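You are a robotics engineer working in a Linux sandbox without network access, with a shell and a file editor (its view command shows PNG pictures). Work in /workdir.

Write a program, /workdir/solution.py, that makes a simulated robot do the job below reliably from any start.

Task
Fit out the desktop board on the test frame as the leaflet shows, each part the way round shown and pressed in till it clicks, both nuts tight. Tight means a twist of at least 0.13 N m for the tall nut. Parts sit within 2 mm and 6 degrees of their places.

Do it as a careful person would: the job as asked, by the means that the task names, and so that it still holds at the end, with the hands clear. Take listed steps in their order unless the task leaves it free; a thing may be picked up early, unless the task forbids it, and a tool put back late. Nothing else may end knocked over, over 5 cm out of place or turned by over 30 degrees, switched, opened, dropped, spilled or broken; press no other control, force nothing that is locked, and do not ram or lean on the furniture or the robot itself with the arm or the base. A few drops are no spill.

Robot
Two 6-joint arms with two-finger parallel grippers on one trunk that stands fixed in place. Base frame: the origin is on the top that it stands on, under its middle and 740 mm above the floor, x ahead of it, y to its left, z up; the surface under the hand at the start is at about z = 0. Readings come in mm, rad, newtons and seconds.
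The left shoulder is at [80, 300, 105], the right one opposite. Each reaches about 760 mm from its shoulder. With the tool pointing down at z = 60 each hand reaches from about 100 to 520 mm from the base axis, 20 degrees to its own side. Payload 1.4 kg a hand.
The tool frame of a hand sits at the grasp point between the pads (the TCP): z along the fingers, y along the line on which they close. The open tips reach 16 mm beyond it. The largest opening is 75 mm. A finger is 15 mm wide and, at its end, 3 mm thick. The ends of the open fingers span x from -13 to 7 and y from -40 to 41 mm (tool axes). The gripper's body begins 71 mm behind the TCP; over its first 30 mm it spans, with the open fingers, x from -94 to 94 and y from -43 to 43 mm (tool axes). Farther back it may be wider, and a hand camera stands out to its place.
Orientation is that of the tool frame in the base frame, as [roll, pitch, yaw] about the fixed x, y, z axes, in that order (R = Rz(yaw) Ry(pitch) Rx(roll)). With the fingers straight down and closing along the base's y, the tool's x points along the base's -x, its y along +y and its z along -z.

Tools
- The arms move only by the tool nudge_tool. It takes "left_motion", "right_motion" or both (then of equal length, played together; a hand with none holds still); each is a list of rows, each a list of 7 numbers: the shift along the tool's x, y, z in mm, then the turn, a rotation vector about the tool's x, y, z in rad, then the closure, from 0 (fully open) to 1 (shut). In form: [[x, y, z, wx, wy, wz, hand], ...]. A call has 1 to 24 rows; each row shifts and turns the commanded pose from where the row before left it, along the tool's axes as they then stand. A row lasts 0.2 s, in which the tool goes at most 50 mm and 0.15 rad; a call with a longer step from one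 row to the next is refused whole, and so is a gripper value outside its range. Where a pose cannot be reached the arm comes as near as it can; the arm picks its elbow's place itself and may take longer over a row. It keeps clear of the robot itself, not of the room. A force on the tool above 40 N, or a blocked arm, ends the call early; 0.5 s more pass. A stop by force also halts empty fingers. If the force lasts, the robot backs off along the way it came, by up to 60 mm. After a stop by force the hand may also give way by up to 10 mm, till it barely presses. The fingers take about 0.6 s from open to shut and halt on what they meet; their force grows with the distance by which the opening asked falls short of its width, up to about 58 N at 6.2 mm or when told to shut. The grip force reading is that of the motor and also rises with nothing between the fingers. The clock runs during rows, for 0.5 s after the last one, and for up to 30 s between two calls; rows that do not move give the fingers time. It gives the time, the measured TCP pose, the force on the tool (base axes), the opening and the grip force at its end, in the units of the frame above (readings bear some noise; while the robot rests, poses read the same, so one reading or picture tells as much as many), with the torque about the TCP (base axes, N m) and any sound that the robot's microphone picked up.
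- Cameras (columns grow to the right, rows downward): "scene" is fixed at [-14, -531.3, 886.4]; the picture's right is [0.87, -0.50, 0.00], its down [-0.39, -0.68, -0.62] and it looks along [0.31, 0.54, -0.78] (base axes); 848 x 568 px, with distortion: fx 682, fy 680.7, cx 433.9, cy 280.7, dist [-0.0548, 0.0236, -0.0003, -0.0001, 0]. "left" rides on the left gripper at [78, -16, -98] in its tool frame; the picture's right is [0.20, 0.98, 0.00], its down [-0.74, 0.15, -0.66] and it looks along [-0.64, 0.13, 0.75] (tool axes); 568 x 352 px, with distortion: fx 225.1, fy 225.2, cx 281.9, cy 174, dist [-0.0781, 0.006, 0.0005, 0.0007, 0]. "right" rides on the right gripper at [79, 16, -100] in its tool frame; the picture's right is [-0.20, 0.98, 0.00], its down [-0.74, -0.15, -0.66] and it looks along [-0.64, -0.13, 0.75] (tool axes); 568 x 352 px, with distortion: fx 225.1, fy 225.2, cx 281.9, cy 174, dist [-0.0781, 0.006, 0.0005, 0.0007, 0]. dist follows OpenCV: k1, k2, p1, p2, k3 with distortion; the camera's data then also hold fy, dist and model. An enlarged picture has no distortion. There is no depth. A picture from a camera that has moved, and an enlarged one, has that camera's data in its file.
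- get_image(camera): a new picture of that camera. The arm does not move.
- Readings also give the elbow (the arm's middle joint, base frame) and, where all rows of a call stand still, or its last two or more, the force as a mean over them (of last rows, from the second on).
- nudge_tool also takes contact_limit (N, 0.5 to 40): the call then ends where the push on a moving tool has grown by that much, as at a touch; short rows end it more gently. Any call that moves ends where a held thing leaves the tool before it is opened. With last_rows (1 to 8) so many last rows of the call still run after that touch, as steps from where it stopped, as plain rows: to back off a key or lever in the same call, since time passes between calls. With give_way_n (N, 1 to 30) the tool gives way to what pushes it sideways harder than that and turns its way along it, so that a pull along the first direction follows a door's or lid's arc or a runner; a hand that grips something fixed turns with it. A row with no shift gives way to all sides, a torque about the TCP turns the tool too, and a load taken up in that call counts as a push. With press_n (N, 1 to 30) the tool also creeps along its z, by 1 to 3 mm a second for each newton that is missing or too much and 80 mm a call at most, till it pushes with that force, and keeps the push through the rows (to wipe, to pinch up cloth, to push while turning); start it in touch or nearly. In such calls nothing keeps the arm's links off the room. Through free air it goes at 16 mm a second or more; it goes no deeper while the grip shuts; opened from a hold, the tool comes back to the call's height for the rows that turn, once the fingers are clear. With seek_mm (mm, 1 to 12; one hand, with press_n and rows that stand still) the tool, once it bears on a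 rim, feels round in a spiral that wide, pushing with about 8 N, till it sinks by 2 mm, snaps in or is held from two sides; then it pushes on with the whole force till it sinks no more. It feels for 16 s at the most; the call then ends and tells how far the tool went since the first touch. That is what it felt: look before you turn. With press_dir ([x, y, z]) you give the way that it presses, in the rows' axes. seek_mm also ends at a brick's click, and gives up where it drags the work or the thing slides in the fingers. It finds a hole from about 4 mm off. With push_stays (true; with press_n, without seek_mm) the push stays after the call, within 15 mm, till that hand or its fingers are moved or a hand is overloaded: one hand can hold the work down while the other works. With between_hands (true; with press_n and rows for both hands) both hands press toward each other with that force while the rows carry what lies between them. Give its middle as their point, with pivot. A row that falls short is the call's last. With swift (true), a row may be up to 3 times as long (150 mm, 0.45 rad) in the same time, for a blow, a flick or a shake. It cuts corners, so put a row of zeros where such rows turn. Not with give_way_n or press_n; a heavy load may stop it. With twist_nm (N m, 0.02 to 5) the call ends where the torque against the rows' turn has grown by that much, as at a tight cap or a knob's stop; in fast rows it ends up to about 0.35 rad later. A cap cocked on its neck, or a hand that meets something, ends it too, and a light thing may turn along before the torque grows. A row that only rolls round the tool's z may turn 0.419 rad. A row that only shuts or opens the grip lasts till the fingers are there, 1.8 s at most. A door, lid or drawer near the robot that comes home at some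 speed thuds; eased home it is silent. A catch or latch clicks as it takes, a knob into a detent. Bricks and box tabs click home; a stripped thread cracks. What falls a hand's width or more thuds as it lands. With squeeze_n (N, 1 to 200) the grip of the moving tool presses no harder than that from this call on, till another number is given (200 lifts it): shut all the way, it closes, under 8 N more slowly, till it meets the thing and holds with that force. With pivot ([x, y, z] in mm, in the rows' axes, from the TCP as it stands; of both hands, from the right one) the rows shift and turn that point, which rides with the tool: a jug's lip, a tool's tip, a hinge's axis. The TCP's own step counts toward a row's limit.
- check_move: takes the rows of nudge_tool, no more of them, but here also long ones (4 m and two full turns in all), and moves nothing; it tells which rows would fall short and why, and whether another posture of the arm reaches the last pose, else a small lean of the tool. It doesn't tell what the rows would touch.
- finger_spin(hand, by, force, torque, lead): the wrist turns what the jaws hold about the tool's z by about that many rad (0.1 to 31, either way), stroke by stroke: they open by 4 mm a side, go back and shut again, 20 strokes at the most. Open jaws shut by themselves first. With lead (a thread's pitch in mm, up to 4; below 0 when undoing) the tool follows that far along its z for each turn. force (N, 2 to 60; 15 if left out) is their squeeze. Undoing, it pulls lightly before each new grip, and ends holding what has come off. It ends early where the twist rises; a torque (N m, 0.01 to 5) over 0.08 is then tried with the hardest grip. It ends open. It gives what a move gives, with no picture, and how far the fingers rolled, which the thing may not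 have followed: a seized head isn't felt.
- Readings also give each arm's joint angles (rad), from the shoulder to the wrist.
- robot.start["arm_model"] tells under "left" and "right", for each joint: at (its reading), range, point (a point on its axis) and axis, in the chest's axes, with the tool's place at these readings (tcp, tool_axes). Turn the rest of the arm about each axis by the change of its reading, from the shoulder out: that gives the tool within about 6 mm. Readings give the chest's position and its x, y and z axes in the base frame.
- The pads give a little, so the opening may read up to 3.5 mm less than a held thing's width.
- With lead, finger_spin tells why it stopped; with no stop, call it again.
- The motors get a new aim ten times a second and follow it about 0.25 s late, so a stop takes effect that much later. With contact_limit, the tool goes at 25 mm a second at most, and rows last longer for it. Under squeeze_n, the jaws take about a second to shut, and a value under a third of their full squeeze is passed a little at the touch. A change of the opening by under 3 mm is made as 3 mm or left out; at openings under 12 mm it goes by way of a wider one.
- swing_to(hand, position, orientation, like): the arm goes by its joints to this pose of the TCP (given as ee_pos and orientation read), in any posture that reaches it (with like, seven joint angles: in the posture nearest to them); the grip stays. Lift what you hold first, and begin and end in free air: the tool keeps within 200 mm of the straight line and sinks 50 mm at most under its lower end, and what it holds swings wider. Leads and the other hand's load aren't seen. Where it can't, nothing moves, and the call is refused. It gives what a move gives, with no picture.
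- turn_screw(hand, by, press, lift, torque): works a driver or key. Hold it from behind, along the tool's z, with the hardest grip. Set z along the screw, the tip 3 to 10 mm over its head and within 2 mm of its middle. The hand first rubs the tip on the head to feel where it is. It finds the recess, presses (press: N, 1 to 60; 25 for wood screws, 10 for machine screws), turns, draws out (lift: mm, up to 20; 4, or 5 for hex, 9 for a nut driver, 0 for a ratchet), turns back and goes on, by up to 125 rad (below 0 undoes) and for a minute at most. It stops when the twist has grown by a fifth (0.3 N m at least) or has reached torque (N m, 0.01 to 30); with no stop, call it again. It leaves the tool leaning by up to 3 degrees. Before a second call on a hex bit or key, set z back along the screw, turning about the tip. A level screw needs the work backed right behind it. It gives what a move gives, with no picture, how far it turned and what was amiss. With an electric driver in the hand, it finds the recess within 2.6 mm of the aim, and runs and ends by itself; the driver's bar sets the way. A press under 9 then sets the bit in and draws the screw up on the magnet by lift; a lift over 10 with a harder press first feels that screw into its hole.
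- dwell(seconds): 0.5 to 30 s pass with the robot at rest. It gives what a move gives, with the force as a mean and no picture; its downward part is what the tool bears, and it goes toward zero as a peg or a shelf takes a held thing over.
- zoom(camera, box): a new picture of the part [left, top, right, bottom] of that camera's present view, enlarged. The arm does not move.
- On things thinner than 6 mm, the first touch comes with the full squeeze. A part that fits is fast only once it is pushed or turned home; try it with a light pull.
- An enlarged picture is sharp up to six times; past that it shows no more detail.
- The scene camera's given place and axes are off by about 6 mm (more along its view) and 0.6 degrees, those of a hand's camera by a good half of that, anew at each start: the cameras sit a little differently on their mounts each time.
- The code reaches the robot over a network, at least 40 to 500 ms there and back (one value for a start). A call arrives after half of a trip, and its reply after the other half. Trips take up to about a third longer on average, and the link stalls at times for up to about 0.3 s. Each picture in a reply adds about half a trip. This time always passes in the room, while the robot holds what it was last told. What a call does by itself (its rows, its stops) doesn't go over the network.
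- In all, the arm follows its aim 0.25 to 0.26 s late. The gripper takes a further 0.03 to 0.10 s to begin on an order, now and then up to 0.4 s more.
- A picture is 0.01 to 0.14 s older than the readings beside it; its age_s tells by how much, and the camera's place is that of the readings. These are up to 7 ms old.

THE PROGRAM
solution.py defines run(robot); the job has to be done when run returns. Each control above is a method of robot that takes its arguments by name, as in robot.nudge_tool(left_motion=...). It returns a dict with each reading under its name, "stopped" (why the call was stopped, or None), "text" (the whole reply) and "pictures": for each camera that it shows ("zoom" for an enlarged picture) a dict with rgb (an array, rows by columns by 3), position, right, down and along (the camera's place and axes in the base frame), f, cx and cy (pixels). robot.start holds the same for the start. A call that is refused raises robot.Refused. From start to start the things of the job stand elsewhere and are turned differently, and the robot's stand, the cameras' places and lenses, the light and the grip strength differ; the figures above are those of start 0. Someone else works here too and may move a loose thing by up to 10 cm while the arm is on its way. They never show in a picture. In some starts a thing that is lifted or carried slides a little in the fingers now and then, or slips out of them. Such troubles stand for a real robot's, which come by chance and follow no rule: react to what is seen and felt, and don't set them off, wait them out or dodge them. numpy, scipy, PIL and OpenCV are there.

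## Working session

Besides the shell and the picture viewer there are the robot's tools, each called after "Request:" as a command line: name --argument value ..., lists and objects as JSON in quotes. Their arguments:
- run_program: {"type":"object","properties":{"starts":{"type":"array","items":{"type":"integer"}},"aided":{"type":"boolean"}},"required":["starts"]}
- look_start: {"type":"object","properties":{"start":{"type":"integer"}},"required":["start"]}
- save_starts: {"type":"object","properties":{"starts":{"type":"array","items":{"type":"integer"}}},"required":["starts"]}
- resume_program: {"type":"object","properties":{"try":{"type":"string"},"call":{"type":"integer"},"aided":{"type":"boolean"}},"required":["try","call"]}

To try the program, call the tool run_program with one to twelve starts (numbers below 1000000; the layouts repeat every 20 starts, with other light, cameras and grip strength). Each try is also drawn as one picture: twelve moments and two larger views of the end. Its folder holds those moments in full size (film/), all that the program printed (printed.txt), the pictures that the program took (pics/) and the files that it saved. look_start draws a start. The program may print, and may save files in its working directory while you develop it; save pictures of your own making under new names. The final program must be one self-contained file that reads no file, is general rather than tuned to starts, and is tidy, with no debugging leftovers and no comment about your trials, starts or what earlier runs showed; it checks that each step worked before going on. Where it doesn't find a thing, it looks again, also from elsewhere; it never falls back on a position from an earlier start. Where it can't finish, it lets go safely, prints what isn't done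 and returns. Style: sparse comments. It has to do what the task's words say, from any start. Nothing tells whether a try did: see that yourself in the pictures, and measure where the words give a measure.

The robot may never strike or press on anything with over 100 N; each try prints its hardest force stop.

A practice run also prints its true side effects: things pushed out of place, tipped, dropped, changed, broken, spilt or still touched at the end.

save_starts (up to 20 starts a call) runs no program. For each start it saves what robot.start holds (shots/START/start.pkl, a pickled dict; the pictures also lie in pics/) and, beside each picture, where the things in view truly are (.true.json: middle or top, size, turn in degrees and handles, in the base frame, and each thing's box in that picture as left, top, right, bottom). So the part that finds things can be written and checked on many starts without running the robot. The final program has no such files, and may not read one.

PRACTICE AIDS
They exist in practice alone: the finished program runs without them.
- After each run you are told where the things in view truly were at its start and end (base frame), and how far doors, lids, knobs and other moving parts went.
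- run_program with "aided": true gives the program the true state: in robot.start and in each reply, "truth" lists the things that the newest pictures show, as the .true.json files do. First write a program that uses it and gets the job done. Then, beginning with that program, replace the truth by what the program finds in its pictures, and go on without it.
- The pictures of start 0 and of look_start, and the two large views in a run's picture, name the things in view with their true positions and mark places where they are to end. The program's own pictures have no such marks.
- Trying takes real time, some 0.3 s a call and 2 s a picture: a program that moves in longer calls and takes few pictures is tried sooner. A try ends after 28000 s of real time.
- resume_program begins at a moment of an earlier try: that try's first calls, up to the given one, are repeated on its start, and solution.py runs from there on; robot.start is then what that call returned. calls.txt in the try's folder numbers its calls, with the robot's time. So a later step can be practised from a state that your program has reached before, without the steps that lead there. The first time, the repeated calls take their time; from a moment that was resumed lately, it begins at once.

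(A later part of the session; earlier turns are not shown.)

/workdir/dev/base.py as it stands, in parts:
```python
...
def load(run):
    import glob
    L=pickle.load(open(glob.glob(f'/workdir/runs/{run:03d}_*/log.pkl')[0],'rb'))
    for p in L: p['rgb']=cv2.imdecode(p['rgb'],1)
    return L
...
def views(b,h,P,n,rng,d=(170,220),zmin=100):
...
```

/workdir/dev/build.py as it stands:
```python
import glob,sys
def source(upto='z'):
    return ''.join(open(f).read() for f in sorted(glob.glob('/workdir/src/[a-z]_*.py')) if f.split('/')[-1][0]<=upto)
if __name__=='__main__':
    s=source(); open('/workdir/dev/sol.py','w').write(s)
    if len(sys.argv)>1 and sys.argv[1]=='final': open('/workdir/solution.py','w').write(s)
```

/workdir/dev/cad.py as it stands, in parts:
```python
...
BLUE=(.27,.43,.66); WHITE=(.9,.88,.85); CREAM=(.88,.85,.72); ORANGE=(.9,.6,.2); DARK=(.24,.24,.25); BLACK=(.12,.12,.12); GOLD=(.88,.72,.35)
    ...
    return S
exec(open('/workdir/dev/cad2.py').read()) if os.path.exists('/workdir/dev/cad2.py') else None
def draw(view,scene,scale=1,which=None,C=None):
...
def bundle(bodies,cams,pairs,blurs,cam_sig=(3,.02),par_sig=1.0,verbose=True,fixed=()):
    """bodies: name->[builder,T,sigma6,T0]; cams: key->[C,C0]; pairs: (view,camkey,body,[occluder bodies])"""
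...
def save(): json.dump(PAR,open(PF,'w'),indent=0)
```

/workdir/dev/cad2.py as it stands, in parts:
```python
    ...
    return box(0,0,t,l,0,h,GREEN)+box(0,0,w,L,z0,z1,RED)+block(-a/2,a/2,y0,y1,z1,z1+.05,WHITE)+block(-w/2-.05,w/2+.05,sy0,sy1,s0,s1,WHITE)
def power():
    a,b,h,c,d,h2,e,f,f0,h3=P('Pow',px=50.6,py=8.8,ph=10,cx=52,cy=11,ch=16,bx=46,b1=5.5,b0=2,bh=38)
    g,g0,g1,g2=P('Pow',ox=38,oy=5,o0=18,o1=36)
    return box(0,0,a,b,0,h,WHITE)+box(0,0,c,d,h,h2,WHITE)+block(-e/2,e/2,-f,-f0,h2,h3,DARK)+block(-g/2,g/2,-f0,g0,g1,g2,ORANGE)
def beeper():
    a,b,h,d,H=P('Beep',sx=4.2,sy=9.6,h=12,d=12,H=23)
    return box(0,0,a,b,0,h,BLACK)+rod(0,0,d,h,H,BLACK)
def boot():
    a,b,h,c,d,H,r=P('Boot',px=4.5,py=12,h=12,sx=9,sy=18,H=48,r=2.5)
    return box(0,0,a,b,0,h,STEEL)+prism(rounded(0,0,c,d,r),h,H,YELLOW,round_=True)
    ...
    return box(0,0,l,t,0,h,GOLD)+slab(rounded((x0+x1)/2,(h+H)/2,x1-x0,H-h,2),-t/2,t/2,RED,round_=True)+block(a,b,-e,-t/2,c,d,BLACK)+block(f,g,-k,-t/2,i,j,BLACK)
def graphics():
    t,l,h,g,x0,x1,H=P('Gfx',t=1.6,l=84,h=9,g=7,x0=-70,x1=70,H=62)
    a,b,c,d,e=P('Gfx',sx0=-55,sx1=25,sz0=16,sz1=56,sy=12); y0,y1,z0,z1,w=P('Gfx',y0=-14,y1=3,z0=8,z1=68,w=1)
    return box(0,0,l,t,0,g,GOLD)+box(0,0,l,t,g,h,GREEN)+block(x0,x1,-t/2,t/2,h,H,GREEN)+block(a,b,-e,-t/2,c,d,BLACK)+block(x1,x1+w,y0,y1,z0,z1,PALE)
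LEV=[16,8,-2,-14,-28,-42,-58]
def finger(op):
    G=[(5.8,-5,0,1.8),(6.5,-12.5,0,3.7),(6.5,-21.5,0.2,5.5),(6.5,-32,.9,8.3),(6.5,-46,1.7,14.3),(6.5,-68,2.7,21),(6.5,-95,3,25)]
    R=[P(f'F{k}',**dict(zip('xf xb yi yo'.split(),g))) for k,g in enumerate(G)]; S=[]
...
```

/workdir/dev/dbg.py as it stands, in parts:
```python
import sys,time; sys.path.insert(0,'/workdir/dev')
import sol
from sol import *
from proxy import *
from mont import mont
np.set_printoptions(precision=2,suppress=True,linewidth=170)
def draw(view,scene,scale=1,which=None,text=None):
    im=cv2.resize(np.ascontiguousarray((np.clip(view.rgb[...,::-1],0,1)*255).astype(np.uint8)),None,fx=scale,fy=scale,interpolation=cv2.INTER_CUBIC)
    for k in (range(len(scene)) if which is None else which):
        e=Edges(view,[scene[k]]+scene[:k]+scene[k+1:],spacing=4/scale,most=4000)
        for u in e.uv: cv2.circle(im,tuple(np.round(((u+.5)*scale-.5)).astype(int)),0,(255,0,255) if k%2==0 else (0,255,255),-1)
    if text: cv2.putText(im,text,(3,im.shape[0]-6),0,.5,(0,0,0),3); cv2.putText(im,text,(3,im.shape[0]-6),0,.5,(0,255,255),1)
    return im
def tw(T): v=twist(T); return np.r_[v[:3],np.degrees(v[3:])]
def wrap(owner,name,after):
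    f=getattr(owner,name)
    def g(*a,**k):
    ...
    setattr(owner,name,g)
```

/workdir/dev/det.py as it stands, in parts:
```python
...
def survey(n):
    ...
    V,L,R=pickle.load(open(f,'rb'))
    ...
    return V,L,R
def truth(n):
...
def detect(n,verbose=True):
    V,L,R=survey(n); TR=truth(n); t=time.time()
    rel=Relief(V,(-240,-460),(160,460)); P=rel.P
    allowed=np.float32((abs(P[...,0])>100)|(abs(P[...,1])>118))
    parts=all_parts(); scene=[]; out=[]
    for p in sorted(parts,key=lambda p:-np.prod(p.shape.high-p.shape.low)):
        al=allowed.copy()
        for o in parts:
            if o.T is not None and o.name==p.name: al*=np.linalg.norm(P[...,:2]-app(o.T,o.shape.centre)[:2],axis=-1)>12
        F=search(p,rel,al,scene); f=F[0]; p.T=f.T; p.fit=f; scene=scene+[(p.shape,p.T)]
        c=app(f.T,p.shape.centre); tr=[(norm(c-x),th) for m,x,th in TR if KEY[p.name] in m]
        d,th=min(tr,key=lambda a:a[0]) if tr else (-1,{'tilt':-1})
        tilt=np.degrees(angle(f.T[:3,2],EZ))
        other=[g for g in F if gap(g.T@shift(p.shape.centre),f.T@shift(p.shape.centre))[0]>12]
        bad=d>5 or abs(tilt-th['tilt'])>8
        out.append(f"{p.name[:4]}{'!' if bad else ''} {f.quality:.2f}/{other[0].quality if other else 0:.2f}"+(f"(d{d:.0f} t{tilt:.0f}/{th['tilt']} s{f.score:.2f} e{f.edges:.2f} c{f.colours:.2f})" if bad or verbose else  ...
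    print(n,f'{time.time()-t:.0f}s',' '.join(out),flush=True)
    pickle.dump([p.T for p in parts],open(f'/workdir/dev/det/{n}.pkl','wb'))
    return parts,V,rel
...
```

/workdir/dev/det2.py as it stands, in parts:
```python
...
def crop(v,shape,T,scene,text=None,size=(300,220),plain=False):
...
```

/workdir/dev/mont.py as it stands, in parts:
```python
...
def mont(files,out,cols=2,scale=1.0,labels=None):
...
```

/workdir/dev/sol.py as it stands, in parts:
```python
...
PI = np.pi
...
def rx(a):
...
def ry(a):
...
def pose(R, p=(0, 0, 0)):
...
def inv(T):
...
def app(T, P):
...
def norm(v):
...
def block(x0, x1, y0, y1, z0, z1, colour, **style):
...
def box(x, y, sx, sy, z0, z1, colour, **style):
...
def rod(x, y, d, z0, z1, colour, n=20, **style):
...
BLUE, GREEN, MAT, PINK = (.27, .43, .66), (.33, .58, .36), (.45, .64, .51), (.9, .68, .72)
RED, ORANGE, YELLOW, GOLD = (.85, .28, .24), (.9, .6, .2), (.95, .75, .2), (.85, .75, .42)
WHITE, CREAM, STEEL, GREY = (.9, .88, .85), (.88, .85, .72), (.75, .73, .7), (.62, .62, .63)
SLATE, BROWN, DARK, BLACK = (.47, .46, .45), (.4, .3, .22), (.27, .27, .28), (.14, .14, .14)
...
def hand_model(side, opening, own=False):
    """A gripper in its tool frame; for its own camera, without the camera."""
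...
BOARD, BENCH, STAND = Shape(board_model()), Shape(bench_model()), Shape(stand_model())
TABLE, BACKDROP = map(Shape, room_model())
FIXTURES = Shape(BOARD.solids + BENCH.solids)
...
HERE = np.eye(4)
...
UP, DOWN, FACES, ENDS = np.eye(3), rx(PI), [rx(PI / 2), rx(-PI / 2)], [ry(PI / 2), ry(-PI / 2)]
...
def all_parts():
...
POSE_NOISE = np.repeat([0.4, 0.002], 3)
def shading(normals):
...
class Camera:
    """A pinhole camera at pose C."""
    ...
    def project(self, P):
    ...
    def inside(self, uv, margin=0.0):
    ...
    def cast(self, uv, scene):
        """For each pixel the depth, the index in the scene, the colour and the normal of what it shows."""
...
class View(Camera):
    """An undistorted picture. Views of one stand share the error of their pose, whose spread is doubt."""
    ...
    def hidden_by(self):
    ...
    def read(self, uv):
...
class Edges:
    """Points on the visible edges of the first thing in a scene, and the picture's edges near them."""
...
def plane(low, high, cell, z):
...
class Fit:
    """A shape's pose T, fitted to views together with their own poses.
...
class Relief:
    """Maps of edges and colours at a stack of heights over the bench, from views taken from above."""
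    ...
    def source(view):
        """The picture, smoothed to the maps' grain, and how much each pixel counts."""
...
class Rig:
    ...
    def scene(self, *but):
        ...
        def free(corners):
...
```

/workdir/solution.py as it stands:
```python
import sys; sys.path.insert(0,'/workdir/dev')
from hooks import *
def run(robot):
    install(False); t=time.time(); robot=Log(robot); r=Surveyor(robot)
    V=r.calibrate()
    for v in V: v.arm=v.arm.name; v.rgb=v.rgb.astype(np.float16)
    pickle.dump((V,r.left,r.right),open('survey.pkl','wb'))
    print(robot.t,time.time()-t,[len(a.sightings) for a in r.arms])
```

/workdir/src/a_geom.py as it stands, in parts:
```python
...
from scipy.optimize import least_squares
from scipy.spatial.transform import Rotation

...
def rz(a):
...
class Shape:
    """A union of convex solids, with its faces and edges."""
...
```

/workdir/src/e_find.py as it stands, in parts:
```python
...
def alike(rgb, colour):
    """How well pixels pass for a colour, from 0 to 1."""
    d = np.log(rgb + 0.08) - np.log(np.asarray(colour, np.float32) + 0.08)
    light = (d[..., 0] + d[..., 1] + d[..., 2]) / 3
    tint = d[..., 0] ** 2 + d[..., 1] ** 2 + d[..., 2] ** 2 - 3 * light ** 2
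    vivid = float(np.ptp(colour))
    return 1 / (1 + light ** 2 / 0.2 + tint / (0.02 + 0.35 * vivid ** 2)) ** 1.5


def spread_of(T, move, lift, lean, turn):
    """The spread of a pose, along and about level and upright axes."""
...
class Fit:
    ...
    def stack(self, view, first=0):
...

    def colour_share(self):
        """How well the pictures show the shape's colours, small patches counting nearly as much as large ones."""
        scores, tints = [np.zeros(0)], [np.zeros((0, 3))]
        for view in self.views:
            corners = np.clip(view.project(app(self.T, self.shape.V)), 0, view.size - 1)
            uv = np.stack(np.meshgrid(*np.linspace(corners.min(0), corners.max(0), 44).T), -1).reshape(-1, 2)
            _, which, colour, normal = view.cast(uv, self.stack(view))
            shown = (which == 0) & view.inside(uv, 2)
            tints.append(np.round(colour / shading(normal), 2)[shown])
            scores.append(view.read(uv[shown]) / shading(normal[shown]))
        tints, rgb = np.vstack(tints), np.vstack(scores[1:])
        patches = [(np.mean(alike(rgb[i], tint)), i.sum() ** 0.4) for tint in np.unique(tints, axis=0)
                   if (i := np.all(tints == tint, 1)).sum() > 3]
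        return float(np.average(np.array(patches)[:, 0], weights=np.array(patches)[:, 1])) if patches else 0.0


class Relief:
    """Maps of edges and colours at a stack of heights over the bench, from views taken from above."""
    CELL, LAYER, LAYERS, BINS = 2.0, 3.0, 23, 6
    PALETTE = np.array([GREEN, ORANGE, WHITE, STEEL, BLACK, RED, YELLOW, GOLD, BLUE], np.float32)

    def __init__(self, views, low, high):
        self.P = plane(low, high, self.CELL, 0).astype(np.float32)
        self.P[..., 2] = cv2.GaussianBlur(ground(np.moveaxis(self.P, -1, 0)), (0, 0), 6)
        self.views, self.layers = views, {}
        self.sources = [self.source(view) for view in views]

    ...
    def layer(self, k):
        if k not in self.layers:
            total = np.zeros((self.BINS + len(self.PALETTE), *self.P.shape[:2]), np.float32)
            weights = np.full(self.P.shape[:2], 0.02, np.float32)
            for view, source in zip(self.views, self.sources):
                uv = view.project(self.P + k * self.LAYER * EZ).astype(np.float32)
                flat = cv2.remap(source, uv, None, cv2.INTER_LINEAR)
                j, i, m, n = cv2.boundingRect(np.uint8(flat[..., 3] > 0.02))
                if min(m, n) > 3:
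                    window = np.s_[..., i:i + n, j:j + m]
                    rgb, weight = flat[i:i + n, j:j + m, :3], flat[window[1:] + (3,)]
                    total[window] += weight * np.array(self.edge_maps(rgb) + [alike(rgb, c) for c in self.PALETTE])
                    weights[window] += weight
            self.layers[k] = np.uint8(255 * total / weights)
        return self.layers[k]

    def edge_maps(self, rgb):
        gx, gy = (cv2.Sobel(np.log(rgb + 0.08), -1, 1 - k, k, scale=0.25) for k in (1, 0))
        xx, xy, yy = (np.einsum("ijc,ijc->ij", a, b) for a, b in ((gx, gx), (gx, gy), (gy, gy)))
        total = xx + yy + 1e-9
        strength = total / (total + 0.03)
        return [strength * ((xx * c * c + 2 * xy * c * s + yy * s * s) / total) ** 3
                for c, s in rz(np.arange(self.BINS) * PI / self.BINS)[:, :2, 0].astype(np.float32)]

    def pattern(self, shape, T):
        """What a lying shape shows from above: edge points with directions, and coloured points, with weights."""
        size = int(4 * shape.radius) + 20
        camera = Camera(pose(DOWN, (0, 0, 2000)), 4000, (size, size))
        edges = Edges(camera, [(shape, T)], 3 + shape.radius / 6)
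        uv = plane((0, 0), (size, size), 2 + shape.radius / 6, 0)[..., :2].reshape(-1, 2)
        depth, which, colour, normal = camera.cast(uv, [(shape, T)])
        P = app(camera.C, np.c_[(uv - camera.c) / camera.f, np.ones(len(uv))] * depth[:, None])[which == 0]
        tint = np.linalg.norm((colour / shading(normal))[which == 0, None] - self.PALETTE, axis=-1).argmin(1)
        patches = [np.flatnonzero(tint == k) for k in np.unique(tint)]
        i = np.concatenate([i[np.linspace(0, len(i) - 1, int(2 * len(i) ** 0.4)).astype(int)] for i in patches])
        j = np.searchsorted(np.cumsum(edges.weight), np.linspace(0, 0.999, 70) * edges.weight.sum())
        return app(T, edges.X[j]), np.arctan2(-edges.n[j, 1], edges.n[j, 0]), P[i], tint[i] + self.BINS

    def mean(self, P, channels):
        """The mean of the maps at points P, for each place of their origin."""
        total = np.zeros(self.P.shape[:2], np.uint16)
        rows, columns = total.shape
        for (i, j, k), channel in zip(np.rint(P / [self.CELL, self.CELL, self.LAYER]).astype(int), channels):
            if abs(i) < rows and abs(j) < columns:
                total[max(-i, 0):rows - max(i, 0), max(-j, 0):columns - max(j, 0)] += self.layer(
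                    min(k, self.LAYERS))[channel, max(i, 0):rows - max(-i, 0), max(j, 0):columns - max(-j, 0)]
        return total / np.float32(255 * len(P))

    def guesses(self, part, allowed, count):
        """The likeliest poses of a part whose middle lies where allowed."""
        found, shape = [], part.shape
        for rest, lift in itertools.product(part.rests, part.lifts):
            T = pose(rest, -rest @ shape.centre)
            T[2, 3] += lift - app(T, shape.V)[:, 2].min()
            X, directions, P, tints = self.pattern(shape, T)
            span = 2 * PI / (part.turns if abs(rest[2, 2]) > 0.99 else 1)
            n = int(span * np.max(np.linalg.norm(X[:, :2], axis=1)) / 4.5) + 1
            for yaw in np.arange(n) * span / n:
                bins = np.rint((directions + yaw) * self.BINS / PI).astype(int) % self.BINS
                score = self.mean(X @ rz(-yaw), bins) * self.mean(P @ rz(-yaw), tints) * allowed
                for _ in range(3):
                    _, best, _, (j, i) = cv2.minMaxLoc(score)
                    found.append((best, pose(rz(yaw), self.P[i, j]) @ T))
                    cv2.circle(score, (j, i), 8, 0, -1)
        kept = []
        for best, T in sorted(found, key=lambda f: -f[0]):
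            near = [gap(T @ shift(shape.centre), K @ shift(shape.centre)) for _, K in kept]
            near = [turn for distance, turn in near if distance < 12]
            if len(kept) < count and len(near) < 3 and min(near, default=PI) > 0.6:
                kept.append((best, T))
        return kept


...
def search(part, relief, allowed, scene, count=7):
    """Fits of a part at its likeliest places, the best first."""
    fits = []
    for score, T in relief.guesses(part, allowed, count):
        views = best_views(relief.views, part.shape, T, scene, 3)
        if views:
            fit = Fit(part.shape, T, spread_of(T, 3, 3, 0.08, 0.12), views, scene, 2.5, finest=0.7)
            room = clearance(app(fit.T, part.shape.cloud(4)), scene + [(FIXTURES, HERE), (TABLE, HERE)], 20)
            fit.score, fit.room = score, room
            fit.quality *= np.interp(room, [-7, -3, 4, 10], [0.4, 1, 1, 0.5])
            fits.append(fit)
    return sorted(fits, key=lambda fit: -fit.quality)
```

View /tmp/a.png

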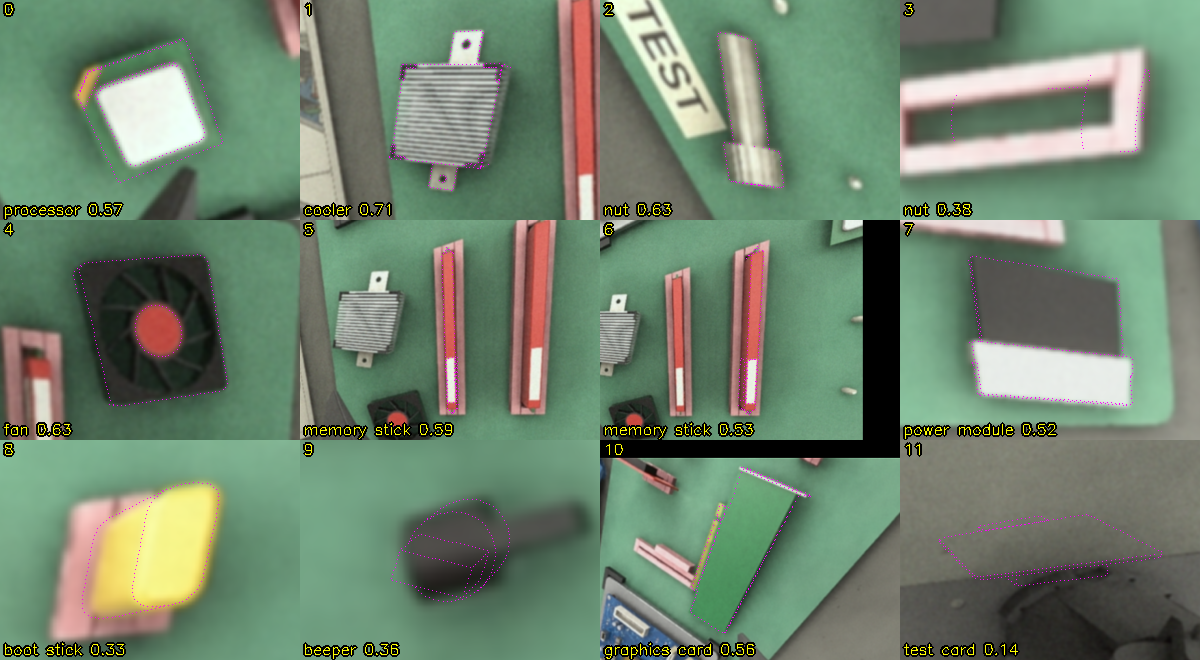

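View /tmp/b.png

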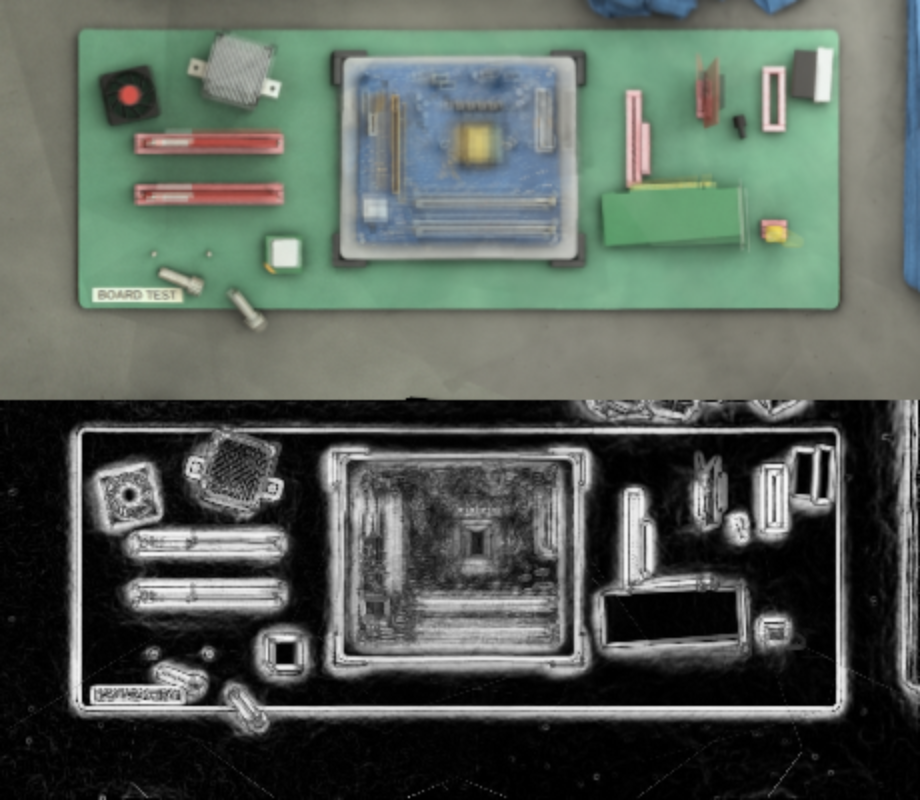

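```bash
cd /workdir && python3 - <<'E'
s=open('src/e_find.py').read()
a=s.index('    def colour_share'); b=s.index('class Relief')
s=s[:a]+'''    def colour_share(self):
        """How much better the shape's colours explain the pictures than what is behind it, patch by patch."""
        scores, tints = [], []
        for view in self.views:
            corners = np.clip(view.project(app(self.T, self.shape.V)), 0, view.size - 1)
            uv = np.stack(np.meshgrid(*np.linspace(corners.min(0), corners.max(0), 44).T), -1).reshape(-1, 2)
            _, which, colour, normal = view.cast(uv, self.stack(view))
            shown = (which == 0) & view.inside(uv, 2)
            rgb, behind = view.read(uv[shown]), view.cast(uv[shown], self.stack(view)[1:])[2]
            own, other = alike(rgb, colour[shown]), np.nan_to_num(alike(rgb, behind))
            scores.append(1.3 * own / (own + 0.3 + other * (1 - alike(behind, colour[shown]) ** 2).clip(0, 1)))
            tints.append(np.round((colour / shading(normal))[shown] @ [100, 1e4, 1e6]))
        _, patch, sizes = np.unique(np.concatenate(tints), return_inverse=True, return_counts=True)
        weights = (np.minimum(sizes / 8, 1) * sizes ** -0.6)[patch]
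        return float(np.nan_to_num(np.concatenate(scores), nan=0.5) @ weights / (weights.sum() + 1e-9))


'''+s[b:]
s=s.replace("    vivid = float(np.ptp(colour))\n","    vivid = np.ptp(colour, axis=-1)\n")
s=s.replace('''        gx, gy = (cv2.Sobel(np.log(rgb + 0.08), -1, 1 - k, k, scale=0.25) for k in (1, 0))
''','''        sharp = np.log(rgb + 0.15)
        sharp -= 0.8 * cv2.GaussianBlur(sharp, (0, 0), 2)
        gx, gy = (cv2.Sobel(sharp, -1, 1 - k, k, scale=0.25) for k in (1, 0))
''').replace("strength = total / (total + 0.03)","strength = total / (total + 0.04)")
a=s.index('    def pattern'); b=s.index('    def mean')
s=s[:a]+'''    def pattern(self, shape, T):
        """What a lying shape shows from above: edge points with their directions, and points with their colours."""
        size, P, tints = 4 * shape.radius + 60, [], []
        uv = plane((0, 0), (size, size), 2 + shape.radius / 6, 0)[..., :2].reshape(-1, 2)
        for lean in rx(0.45), rx(-0.45), ry(0.45), ry(-0.45), UP:
            camera = Camera(pose(lean) @ pose(DOWN, (0, 0, 2000)), 4000, (size, size))
            depth, which, colour, normal = camera.cast(uv, [(shape, T)])
            P.append(app(camera.C, np.insert((uv - camera.c) / camera.f, 2, 1, 1) * depth[:, None])[which == 0])
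            tints.append(np.linalg.norm((colour / shading(normal))[which == 0, None] - self.PALETTE, axis=-1).argmin(1))
        P, tints, edges = np.vstack(P), np.concatenate(tints), Edges(camera, [(shape, T)], 3 + shape.radius / 6)
        patches = [np.flatnonzero(tints == k) for k in np.unique(tints)]
        i = np.concatenate([i[np.linspace(0, len(i) - 1, int(1.3 * len(i) ** 0.4)).astype(int)] for i in patches])
        j = np.searchsorted(np.cumsum(edges.weight), np.linspace(0, 0.999, 70) * edges.weight.sum())
        return app(T, edges.X[j]), np.arctan2(-edges.n[j, 1], edges.n[j, 0]), P[i], tints[i] + self.BINS

'''+s[b:]
s=s.replace('''total[window] += weight * np.array(self.edge_maps(rgb) + [alike(rgb, c) for c in self.PALETTE])''','''total[window] += weight * np.array(self.edge_maps(rgb) + self.colour_maps(rgb))''')
s=s.replace('''    def edge_maps''','''    def colour_maps(self, rgb):
        other = 0.3 + alike(rgb, PINK) + 0.5 * alike(rgb, MAT)
        return [1.3 * own / (own + other) for own in (alike(rgb, colour) for colour in self.PALETTE)]

    def edge_maps''')
s=s.replace("min(k, self.LAYERS))","max(k, 0))").replace("CELL, LAYER, LAYERS, BINS = 2.0, 3.0, 23, 6","CELL, LAYER, BINS = 2.0, 3.0, 6")
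s=s.replace("len(near) < 3 and min(near, default=PI) > 0.6","len(near) < 4 and min(near, default=PI) > 0.6").replace("count=7","count=8")
open('src/e_find.py','w').write(s)
s=open('dev/det.py').read()
s=s.replace("scene=[]; out=[]","scene=[(TABLE,HERE)]; out=[]")
open('dev/det.py','w').write(s)
E
sed -i 's/scene + \[(FIXTURES, HERE), (TABLE, HERE)\], 20)/scene + [(FIXTURES, HERE)], 20)/' src/e_find.py
python3 dev/build.py; (python3 dev/det.py 0 1 2 3 4 5 6 8 9 10 > /tmp/d1.txt 2>&1 & python3 dev/det.py 11 12 13 14 15 16 17 18 19 > /tmp/d2.txt 2>&1; wait); cat /tmp/d1.txt /tmp/d2.txt
```

```text
0 19s cool 0.72/0.23 grap! 0.56/0.36(d6 t89/90 s0.28 e0.80 c0.59) fan 0.77/0.19 memo 0.67/0.61 memo 0.61/0.56 test 0.52/0.22 powe 0.57/0.30 nut 0.68/0.38 nut! 0.38/0.34(d67 t80/85 s0.26 e0.61 c0.49) boot 0.45/0.18 proc 0.58/0.23 beep! 0.34/0.34(d406 t90/90 s0.30 e0.64 c0.33)
1 20s cool 0.68/0.24 grap 0.50/0.41 fan 0.75/0.37 memo 0.65/0.59 memo 0.59/0.42 test 0.48/0.28 powe 0.70/0.35 nut 0.58/0.57 nut 0.57/0.45 boot 0.50/0.18 proc 0.60/0.34 beep 0.60/0.25
2 16s cool 0.74/0.31 grap! 0.42/0.24(d5 t88/90 s0.26 e0.71 c0.64) fan 0.78/0.37 memo 0.65/0.65 memo 0.65/0.31 test 0.48/0.25 powe 0.50/0.37 nut 0.63/0.48 nut! 0.48/0.39(d2 t87/103 s0.23 e0.67 c0.67) boot 0.55/0.26 proc 0.62/0.21 beep! 0.45/0.30(d262 t92/90 s0.27 e0.71 c0.72)
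3 17s cool 0.71/0.24 grap 0.49/0.31 fan 0.80/0.29 memo 0.63/0.62 memo 0.62/0.43 test 0.53/0.22 powe 0.54/0.24 nut 0.64/0.59 nut 0.59/0.42 boot 0.45/0.15 proc 0.59/0.15 beep! 0.60/0.45(d2 t93/113 s0.30 e0.72 c0.70)
4 16s cool 0.70/0.32 grap 0.44/0.25 fan 0.80/0.35 memo 0.60/0.58 memo 0.58/0.35 test! 0.21/0.18(d536 t4/4 s0.22 e0.41 c0.26) powe 0.63/0.26 nut 0.70/0.61 nut 0.61/0.39 boot 0.54/0.17 proc 0.61/0.25 beep! 0.40/0.21(d489 t91/90 s0.38 e0.72 c0.36)
5 18s cool 0.72/0.28 grap 0.50/0.33 fan 0.77/0.34 memo 0.65/0.64 memo 0.64/0.54 test 0.60/0.19 powe 0.67/0.22 nut 0.57/0.53 nut! 0.53/0.38(d4 t94/102 s0.23 e0.76 c0.55) boot 0.38/0.15 proc 0.60/0.25 beep! 0.46/0.42(d113 t90/90 s0.28 e0.71 c0.72)
6 18s cool 0.71/0.30 grap 0.64/0.27 fan 0.76/0.33 memo 0.65/0.58 memo 0.58/0.42 test 0.49/0.33 powe 0.69/0.42 nut 0.62/0.43 nut! 0.43/0.42(d36 t79/106 s0.25 e0.62 c0.47) boot 0.54/0.23 proc 0.58/0.32 beep 0.69/0.35
8 16s cool 0.72/0.27 grap 0.60/0.35 fan 0.80/0.26 memo 0.65/0.59 memo 0.59/0.44 test 0.49/0.29 powe 0.71/0.39 nut 0.69/0.61 nut 0.61/0.35 boot 0.58/0.17 proc 0.63/0.10 beep 0.73/0.39
9 19s cool 0.70/0.31 grap! 0.52/0.20(d6 t92/90 s0.26 e0.72 c0.72) fan 0.75/0.32 memo 0.64/0.58 memo 0.58/0.41 test 0.52/0.26 powe 0.68/0.24 nut 0.46/0.40 nut! 0.40/0.38(d591 t91/70 s0.23 e0.61 c0.46) boot 0.55/0.20 proc 0.56/0.12 beep! 0.47/0.41(d267 t88/90 s0.29 e0.75 c0.74)
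10 18s cool 0.73/0.31 grap 0.52/0.27 fan 0.78/0.38 memo 0.67/0.62 memo 0.62/0.47 test 0.54/0.20 powe 0.72/0.37 nut 0.62/0.40 nut 0.48/0.40 boot 0.57/0.14 proc 0.60/0.29 beep 0.71/0.44
11 18s cool 0.67/0.28 grap 0.60/0.29 fan 0.71/0.20 memo 0.64/0.57 memo 0.57/0.41 test 0.49/0.23 powe 0.71/0.33 nut 0.50/0.38 nut! 0.38/0.38(d70 t86/85 s0.22 e0.57 c0.44) boot 0.53/0.16 proc 0.58/0.26 beep! 0.31/0.28(d588 t1/90 s0.27 e0.54 c0.69)
12 20s cool 0.69/0.35 grap 0.45/0.22 fan 0.75/0.36 memo 0.59/0.58 memo 0.58/0.31 test 0.52/0.21 powe! 0.69/0.38(d-1 t92/-1 s0.33 e0.88 c0.62) nut 0.64/0.44 nut 0.56/0.44 boot 0.48/0.17 proc 0.58/0.30 beep! 0.62/0.32(d3 t94/109 s0.33 e0.73 c0.72)
13 17s cool 0.70/0.27 grap 0.50/0.27 fan 0.78/0.47 memo 0.65/0.64 memo 0.64/0.47 test 0.46/0.25 powe 0.68/0.20 nut 0.45/0.40 nut 0.54/0.40 boot 0.48/0.24 proc 0.60/0.37 beep! 0.33/0.24(d723 t1/90 s0.27 e0.68 c0.73)
14 17s cool 0.69/0.26 grap! 0.35/0.27(d6 t85/81 s0.30 e0.68 c0.63) fan 0.75/0.33 memo 0.64/0.59 memo 0.59/0.42 test 0.48/0.28 powe 0.73/0.44 nut 0.66/0.52 nut 0.52/0.42 boot 0.56/0.25 proc 0.61/0.38 beep 0.67/0.17
15 16s cool 0.75/0.31 grap 0.50/0.24 fan 0.78/0.31 memo 0.61/0.60 memo 0.60/0.46 test 0.54/0.23 powe 0.58/0.36 nut 0.66/0.55 nut 0.55/0.40 boot 0.45/0.16 proc 0.62/0.25 beep! 0.37/0.35(d316 t91/90 s0.29 e0.70 c0.33)
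16 18s cool 0.71/0.25 grap 0.59/0.27 fan 0.77/0.28 memo 0.58/0.53 memo 0.53/0.34 test 0.52/0.23 powe 0.65/0.37 nut! 0.62/0.38(d76 t84/70 s0.25 e0.79 c0.61) nut! 0.38/0.37(d671 t89/70 s0.34 e0.53 c0.64) boot 0.51/0.14 proc 0.60/0.25 beep 0.72/0.41
17 19s cool 0.67/0.29 grap 0.55/0.30 fan 0.73/0.26 memo 0.59/0.57 memo 0.57/0.44 test 0.49/0.27 powe 0.66/0.40 nut! 0.45/0.33(d38 t83/85 s0.26 e0.62 c0.53) nut 0.60/0.33 boot 0.51/0.22 proc 0.59/0.23 beep! 0.24/0.23(d522 t0/90 s0.33 e0.53 c0.67)
18 17s cool 0.70/0.19 grap! 0.50/0.27(d5 t85/83 s0.28 e0.70 c0.70) fan 0.77/0.32 memo 0.61/0.58 memo 0.58/0.50 test 0.58/0.18 powe 0.75/0.32 nut 0.59/0.34 nut! 0.34/0.33(d55 t88/81 s0.26 e0.56 c0.37) boot 0.50/0.12 proc 0.58/0.27 beep! 0.34/0.00(d511 t0/90 s0.26 e0.53 c0.68)
19 18s cool 0.71/0.21 grap 0.51/0.22 fan 0.79/0.29 memo 0.64/0.61 memo 0.61/0.46 test 0.55/0.23 powe 0.51/0.21 nut 0.70/0.49 nut 0.49/0.40 boot 0.46/0.27 proc 0.59/0.30 beep! 0.36/0.00(d-1 t90/-1 s0.31 e0.71 c0.28)
```

```bash
cd /workdir && python3 - <<'E'
s=open('src/e_find.py').read()
s=s.replace('''        return app(T, edges.X[j]), np.arctan2(-edges.n[j, 1], edges.n[j, 0]), P[i], tints[i] + self.BINS
''','''        X, n = app(T, edges.X[j]), edges.n[j] @ camera.C[:3, :2].T
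        around = np.vstack([X + 5 * n, X - 5 * n])
        around = around[cKDTree(P[:, :2]).query(around[:, :2])[0] > 4][::2]
        nearest = tints[cKDTree(P).query(around)[1]]
        return X, np.arctan2(n[:, 1], n[:, 0]), P[i], tints[i] + self.BINS, around, nearest + self.BINS
''')
s=s.replace("X, directions, P, tints = self.pattern(shape, T)","X, directions, P, tints, around, nearest = self.pattern(shape, T)")
s=s.replace('''                score = self.mean(X @ rz(-yaw), bins) * self.mean(P @ rz(-yaw), tints) * allowed
''','''                colours = self.mean(P @ rz(-yaw), tints) - 0.6 * self.mean(around @ rz(-yaw), nearest)
                score = self.mean(X @ rz(-yaw), bins) * colours * allowed
''')
s=s.replace('''    def guesses(self, part, allowed, count):
''','''    def free(self, scene):
        """Where no thing of a scene lies."""
        taken = np.zeros(self.P.shape[:2], np.uint8)
        for shape, T in scene:
            V = np.int32(np.rint((app(T, shape.V) - self.P[0, 0])[:, 1::-1] / self.CELL))
            for v0, v1, *_ in shape.spans:
                cv2.fillConvexPoly(taken, cv2.convexHull(V[v0:v1]), 1)
        return taken == 0

    def guesses(self, part, allowed, count):
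''')
s=s.replace("spread_of(T, 3, 3, 0.08, 0.12)","spread_of(T, 3, 4, 0.25, 0.2)")
open('src/e_find.py','w').write(s)
s=open('src/a_geom.py').read()
s=s.replace("from scipy.spatial.transform","from scipy.spatial import cKDTree\nfrom scipy.spatial.transform")
open('src/a_geom.py','w').write(s)
s=open('dev/det.py').read()
a=s.index('        al=allowed.copy()'); b=s.index('        F=search')
s=s[:a]+"        al=allowed*rel.free(scene[1:])*np.where(rel.free([(Shape(BENCH.solids[1:]),HERE)]),1,.7).astype(np.float32)\n"+s[b:]
s=s.replace('''out.append(f"{p.name[:4]}{'!' if bad else ''} {f.quality:.2f}/{other[0].quality if other else 0:.2f}"+''','''if bad or verbose or p.name in('nut','beeper'): out.append(f"{p.name[:4]}{'!' if bad else ''} {f.quality:.2f}/{other[0].quality if other else 0:.2f}"+''').replace("bad=d>5 or abs(tilt-th['tilt'])>8","bad=d>7 or abs(tilt-th['tilt'])>12")
open('dev/det.py','w').write(s)
E
cat > dev/detall.sh <<'E'
cd /workdir; python3 dev/build.py; (python3 dev/det.py 0 1 2 3 4 5 6 8 9 10 > /tmp/d1.txt 2>&1 & python3 dev/det.py 11 12 13 14 15 16 17 18 19 > /tmp/d2.txt 2>&1; wait); cat /tmp/d1.txt /tmp/d2.txt
E
sh dev/detall.sh
```

```text
0 20s test! 0.14/0.14(d643 t0/4 s0.08 e0.41 c0.12) nut 0.69/0.65 nut 0.65/0.42 beep 0.50/0.36
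1 20s nut 0.62/0.57 nut 0.57/0.36 beep 0.71/0.34
2 20s nut 0.53/0.48 nut 0.48/0.36 beep 0.55/0.40
3 20s nut 0.67/0.61 nut 0.61/0.43 beep 0.63/0.29
4 19s test! 0.19/0.16(d634 t2/4 s0.11 e0.52 c0.13) nut 0.70/0.56 nut 0.56/0.42 beep 0.66/0.42
5 22s nut 0.59/0.56 nut 0.56/0.38 beep 0.67/0.36
6 20s nut 0.60/0.60 nut! 0.60/0.37(d4 t94/106 s0.17 e0.73 c0.66) beep 0.62/0.35
8 19s test! 0.28/0.16(d517 t1/4 s0.11 e0.52 c0.29) nut 0.67/0.64 nut 0.64/0.38 beep 0.75/0.37
9 20s nut 0.49/0.43 nut 0.43/0.41 beep 0.63/0.38
10 19s nut 0.60/0.50 nut 0.50/0.36 beep 0.70/0.36
11 20s nut 0.42/0.37 nut! 0.37/0.36(d59 t78/85 s0.12 e0.55 c0.45) beep 0.67/0.32
12 20s powe! 0.69/0.36(d-1 t93/-1 s0.27 e0.88 c0.62) nut 0.65/0.49 nut 0.49/0.34 beep 0.76/0.36
13 21s nut 0.62/0.54 nut 0.54/0.45 beep 0.62/0.31
14 21s nut 0.64/0.53 nut 0.53/0.38 beep 0.68/0.35
15 18s test! 0.17/0.15(d246 t6/4 s0.11 e0.41 c0.17) nut 0.60/0.54 nut 0.54/0.35 beep 0.67/0.33
16 22s nut! 0.66/0.36(d75 t83/70 s0.14 e0.85 c0.61) nut! 0.36/0.34(d722 t84/70 s0.11 e0.62 c0.33) beep 0.70/0.41
17 21s nut 0.58/0.41 nut! 0.41/0.35(d40 t85/85 s0.14 e0.58 c0.51) beep 0.70/0.41
18 19s nut 0.63/0.57 nut 0.57/0.37 beep 0.63/0.30
19 20s nut 0.73/0.62 nut 0.62/0.41 beep! 0.53/0.34(d-1 t169/-1 s0.16 e0.70 c0.57)
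```

```bash
cd /workdir && cat > dev/ortho.py <<'E'
import sys; sys.path.insert(0,'/workdir/dev')
from det import *
def ortho(n,cell=1.25,low=(-260,-450),high=(150,450),z=-16):
    V,L,R=survey(n); P=plane(low,high,cell,z); W=np.zeros(P.shape,np.float32); w=1e-6
    for v in V:
        s=Relief.source(v); s[...,:3]=v.rgb
        f=cv2.remap(s,v.project(P).astype(np.float32),None,1); k=f[...,3:]**3; W+=f[...,:3]*k; w=w+k
    im=np.ascontiguousarray(np.uint8(np.clip(W/w,0,1)[...,::-1]*255))
    for m,x,th in truth(n):
        if 'nut' in m or 'beeper' in m: cv2.circle(im,tuple(np.int32((x[:2]-low)[::-1]/cell)),22,(0,0,255),1)
    return np.ascontiguousarray(im[::-1,::-1])
if __name__=='__main__':
    N=[int(a) for a in sys.argv[1:]]; mont([ortho(n) for n in N],'/tmp/a.png',2,1,N)
E
rm -f /tmp/a.png; python3 dev/ortho.py 9 11 16 17 19 4
```

```text
(no output)
```

View /tmp/a.png

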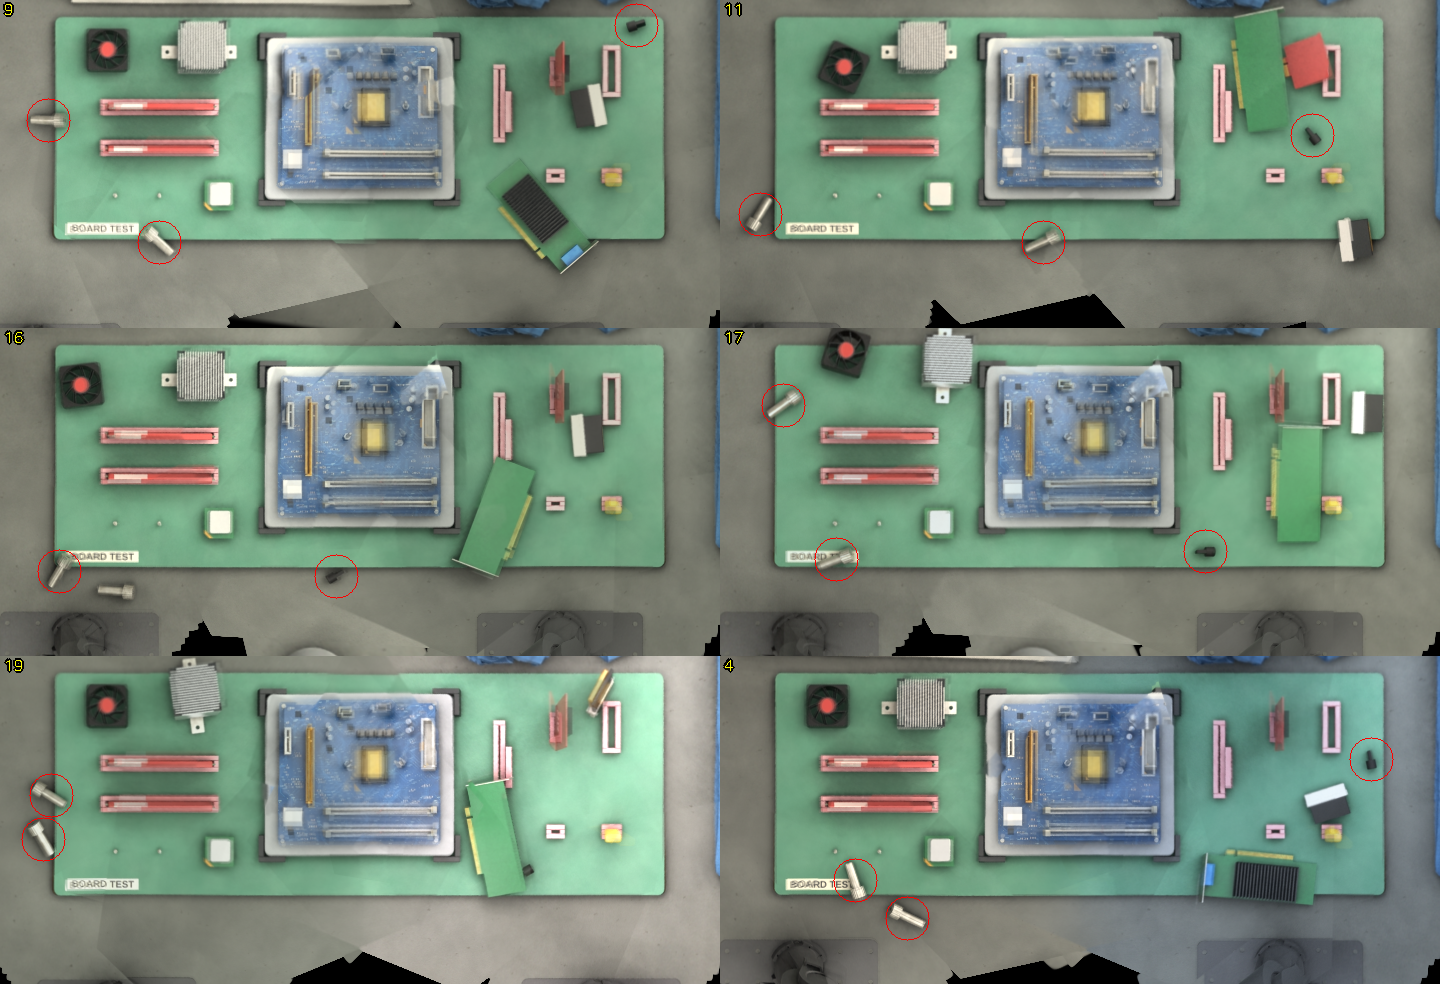

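```bash
cd /workdir && python3 - <<'E'
s=open('dev/cad2.py').read()
a=s.index('def power'); b=s.index('def boot')
s=s[:a]+'''def power():
    a,b,h,c,d,h2,e,f,f0,h3=P('Pow2',px=50.8,py=8.6,ph=9.3,cx=52.3,cy=10.8,ch=15,bx=46.2,b1=5.2,b0=1.2,bh=38)
    g,g0,g1,g2=P('Pow2',ox=38,oy=5,o0=15.5,o1=36.6)
    return box(0,0,a,b,0,h,WHITE)+box(0,0,c,d,h,h2,WHITE)+block(-e/2,e/2,-f,-f0,h2,h3,BLACK)+block(-g/2,g/2,-f0,g0,g1,g2,ORANGE)
def beeper():
    a,b,h,d,H=P('Beep2',sx=4.2,sy=9.6,h=12,d=12,H=23)
    return box(0,0,a,b,0,h,BLACK)+rod(0,0,d,h,H,BLACK)
'''+s[b:]
a=s.index('def graphics'); b=s.index('LEV=')
s=s[:a]+'''def graphics():
    t,l,h,g,x0,x1,H,n0,n1=P('Gfx2',t=1.6,l=84,h=9,g=7,x0=-70,x1=70,H=62,n0=30.5,n1=32.5)
    a,b,c,d,e=P('Gfx2',sx0=-45,sx1=27,sz0=16,sz1=58,sy=11); y0,y1,z0,z1,w=P('Gfx2',y0=-15.4,y1=1.6,z0=7.7,z1=68,w=1.2)
    p0,p1,pz0,pz1,py=P('Gfx2',px0=60,px1=70,pz0=22,pz1=50,py=8)
    return (block(-l/2,n0,-t/2,t/2,0,g,GOLD)+block(n1,l/2,-t/2,t/2,0,g,GOLD)+box(0,0,l,t,g,h,GREEN)+block(x0,x1,-t/2,t/2,h,H,GREEN)+block(a,b,-e,-t/2,c,d,BLACK)
      +block(x1,x1+w,y0,y1,z0,z1,STEEL)+block(p0,p1,-py,-t/2,pz0,pz1,BLUE))
'''+s[b:]
open('dev/cad2.py','w').write(s)
E
cat > dev/fit8.py <<'E'
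import sys; sys.path.insert(0,'/workdir/dev')
from det2 import *
import cad
O=pickle.load(open('/workdir/dev/close8.pkl','rb')); parts=all_parts()
key=sys.argv[1]; k=[i for i,p in enumerate(parts) if key in p.name][0]; part=parts[k]
builder={'graphics':cad.graphics,'power':cad.power,'beeper':cad.beeper,'test':cad.tester}[key]
bodies={};cams={};pairs=[];VV={}
for n in sorted({o['start'] for o in O}):
    if n in (7,9) or key=='beeper' and n==19: continue
    V,L,R=survey(n); Ts=pickle.load(open(f'/workdir/dev/det/{n}.pkl','rb')); views=[]
    scene=[(TABLE,HERE)]+[(p.shape,T) for p,T in zip(parts,Ts) if p is not part]
    for o in O:
        if o['start']==n and key in o['name']:
            a=R if o['th']['centre'][1]<0 else L
            v=View(o['pic'],o['C'],a.gain); v.own=[(hand_model(a.side,75,True),inv(a.eye))]; v.doubt=np.diag(POSE_NOISE*2); views.append(v)
    if not views: continue
    T=Ts[k]; sh=Shape(builder())
    F=[Fit(sh,T@pose(rz(r)),spread_of(T,3,3,.25,.25),views,scene,3) for r in ([0] if key!='beeper' else np.arange(4)*PI/4)]
    f=max(F,key=lambda f:f.quality); f=Fit(sh,f.T,spread_of(T,3,3,.25,.25),views,scene,1); print(n,f'{f.edges:.2f} {f.colours:.2f}',end='; ')
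    bodies[n]=[builder,f.T,[3,3,3,.2,.2,.2],f.T]
    for i,v in enumerate(views): cams[n,i]=[v.C,v.rough,(.7,.003)]; pairs.append((v,(n,i),n,[(FIXTURES,HERE)]+scene+v.hidden_by()))
cad.bundle(bodies,cams,pairs,[float(x) for x in sys.argv[2].split(',')],par_sig=3); cad.save()
sh=Shape(builder()); mont([crop(v,sh,bodies[b][1],occ,size=(380,250)) for v,c,b,occ in pairs[::len(pairs)//8 or 1][:8]],'/tmp/a.png',4,1)
E
rm -f /tmp/a.png; python3 dev/fit8.py graphics 3,3,2,2,1.5,1,1,.7,.5,.4,.3,.3,.25
```

```text
3 0.62 0.56; 5 0.46 0.55; 8 0.66 0.57; 11 0.68 0.57; 12 0.62 0.62; 16 0.69 0.56; 17 0.64 0.57; 19 0.70 0.50; 3.0 0.623; 3.0 0.558; 2.0 0.581; 2.0 0.641; 1.5 0.647; 1.0 0.7; 1.0 0.746; 0.7 0.751; 0.5 0.772; 0.4 0.783; 0.3 0.807; 0.3 0.814; 0.25 0.837; 
Gfx2: t=0.65 l=84.12 h=7.75 g=5.39 x0=-72.49 x1=68.01 H=59.98 n0=28.62 n1=31.37 sx0=-45.17 sx1=26.48 sz0=13.90 sz1=56.71 sy=9.15 y0=-14.77 y1=0.79 z0=7.91 z1=67.62 w=1.37 px0=56.06 px1=69.43? pz0=19.75 pz1=45.85 py=8.71 
```

View /tmp/a.png

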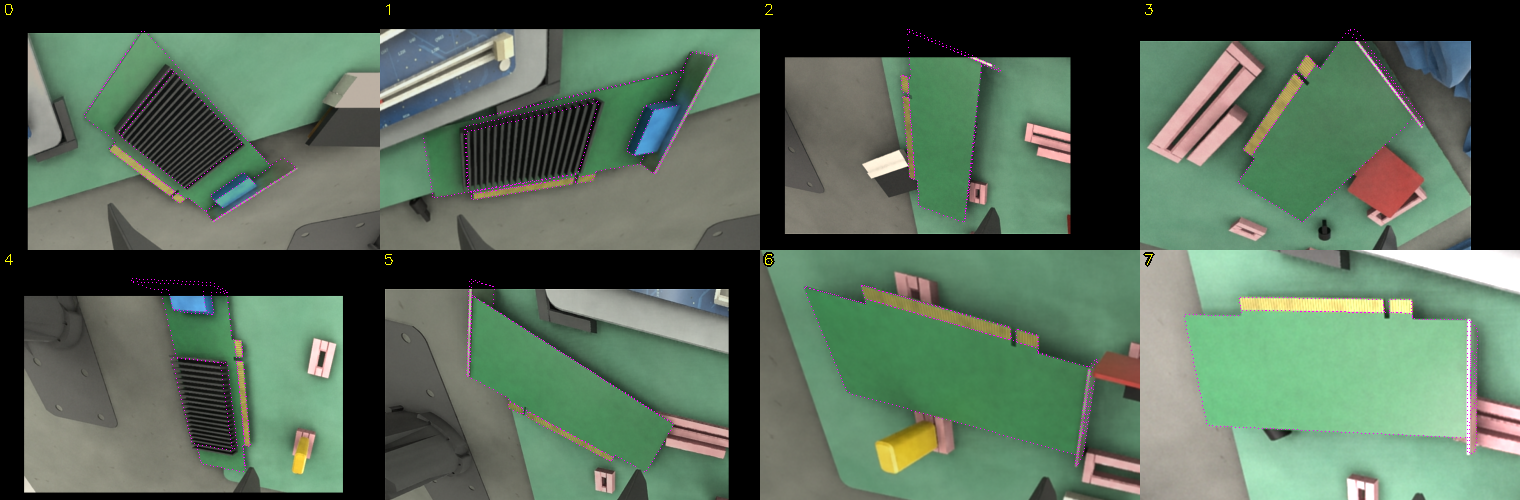

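```bash
cd /workdir && sed -i 's/par_sig=3); cad.save/par_sig=3,fixed=("Gfx2.t",),verbose=False); cad.save/; s/^cad.bundle/cad.PAR["Gfx2.t"]=1.6\ncad.bundle/' dev/fit8.py && python3 dev/fit8.py graphics 1,.7,.5,.5,.4,.3,.3,.25,.25 | tail -1; python3 dev/fit8.py power 1.5,1,1,.7,.5,.4,.3,.3,.25,.2,.2; cp /tmp/a.png /tmp/b.png;  python3 dev/fit8.py beeper 1.5,1,1,.7,.5,.4,.3,.3,.25,.2,.2; python3 dev/mont.py /tmp/c.png 1 .9 /tmp/b.png /tmp/a.png
```

```text
Gfx2: l=83.83 h=7.75 g=5.38 x0=-72.21 x1=67.89 H=59.85 n0=28.47 n1=31.32 sx0=-44.43 sx1=27.75 sz0=13.91 sz1=56.74 sy=10.70 y0=-15.32 y1=1.23 z0=7.89 z1=67.67 w=1.35 px0=55.93 px1=69.39? pz0=19.70 pz1=45.83 py=9.18 
3 0.70 0.55; 5 0.81 0.64; 8 0.81 0.66; 11 0.85 0.71; 12 0.86 0.63; 16 0.84 0.68; 17 0.84 0.66; 19 0.69 0.54; 
Pow2: px=51.12 py=8.36 ph=9.23 cx=52.09 cy=10.92 ch=15.05 bx=46.01 b1=5.14 b0=1.08 bh=37.99 ox=38.09 oy=5.35 o0=16.74 o1=36.06 
3 0.65 0.81; 5 0.73 0.73; 8 0.66 0.80; 11 0.70 0.62; 12 0.74 0.63; 16 0.69 0.73; 17 0.77 0.69; 
Beep2: sx=4.02 sy=9.99 h=11.68 d=12.16 H=22.40 
```

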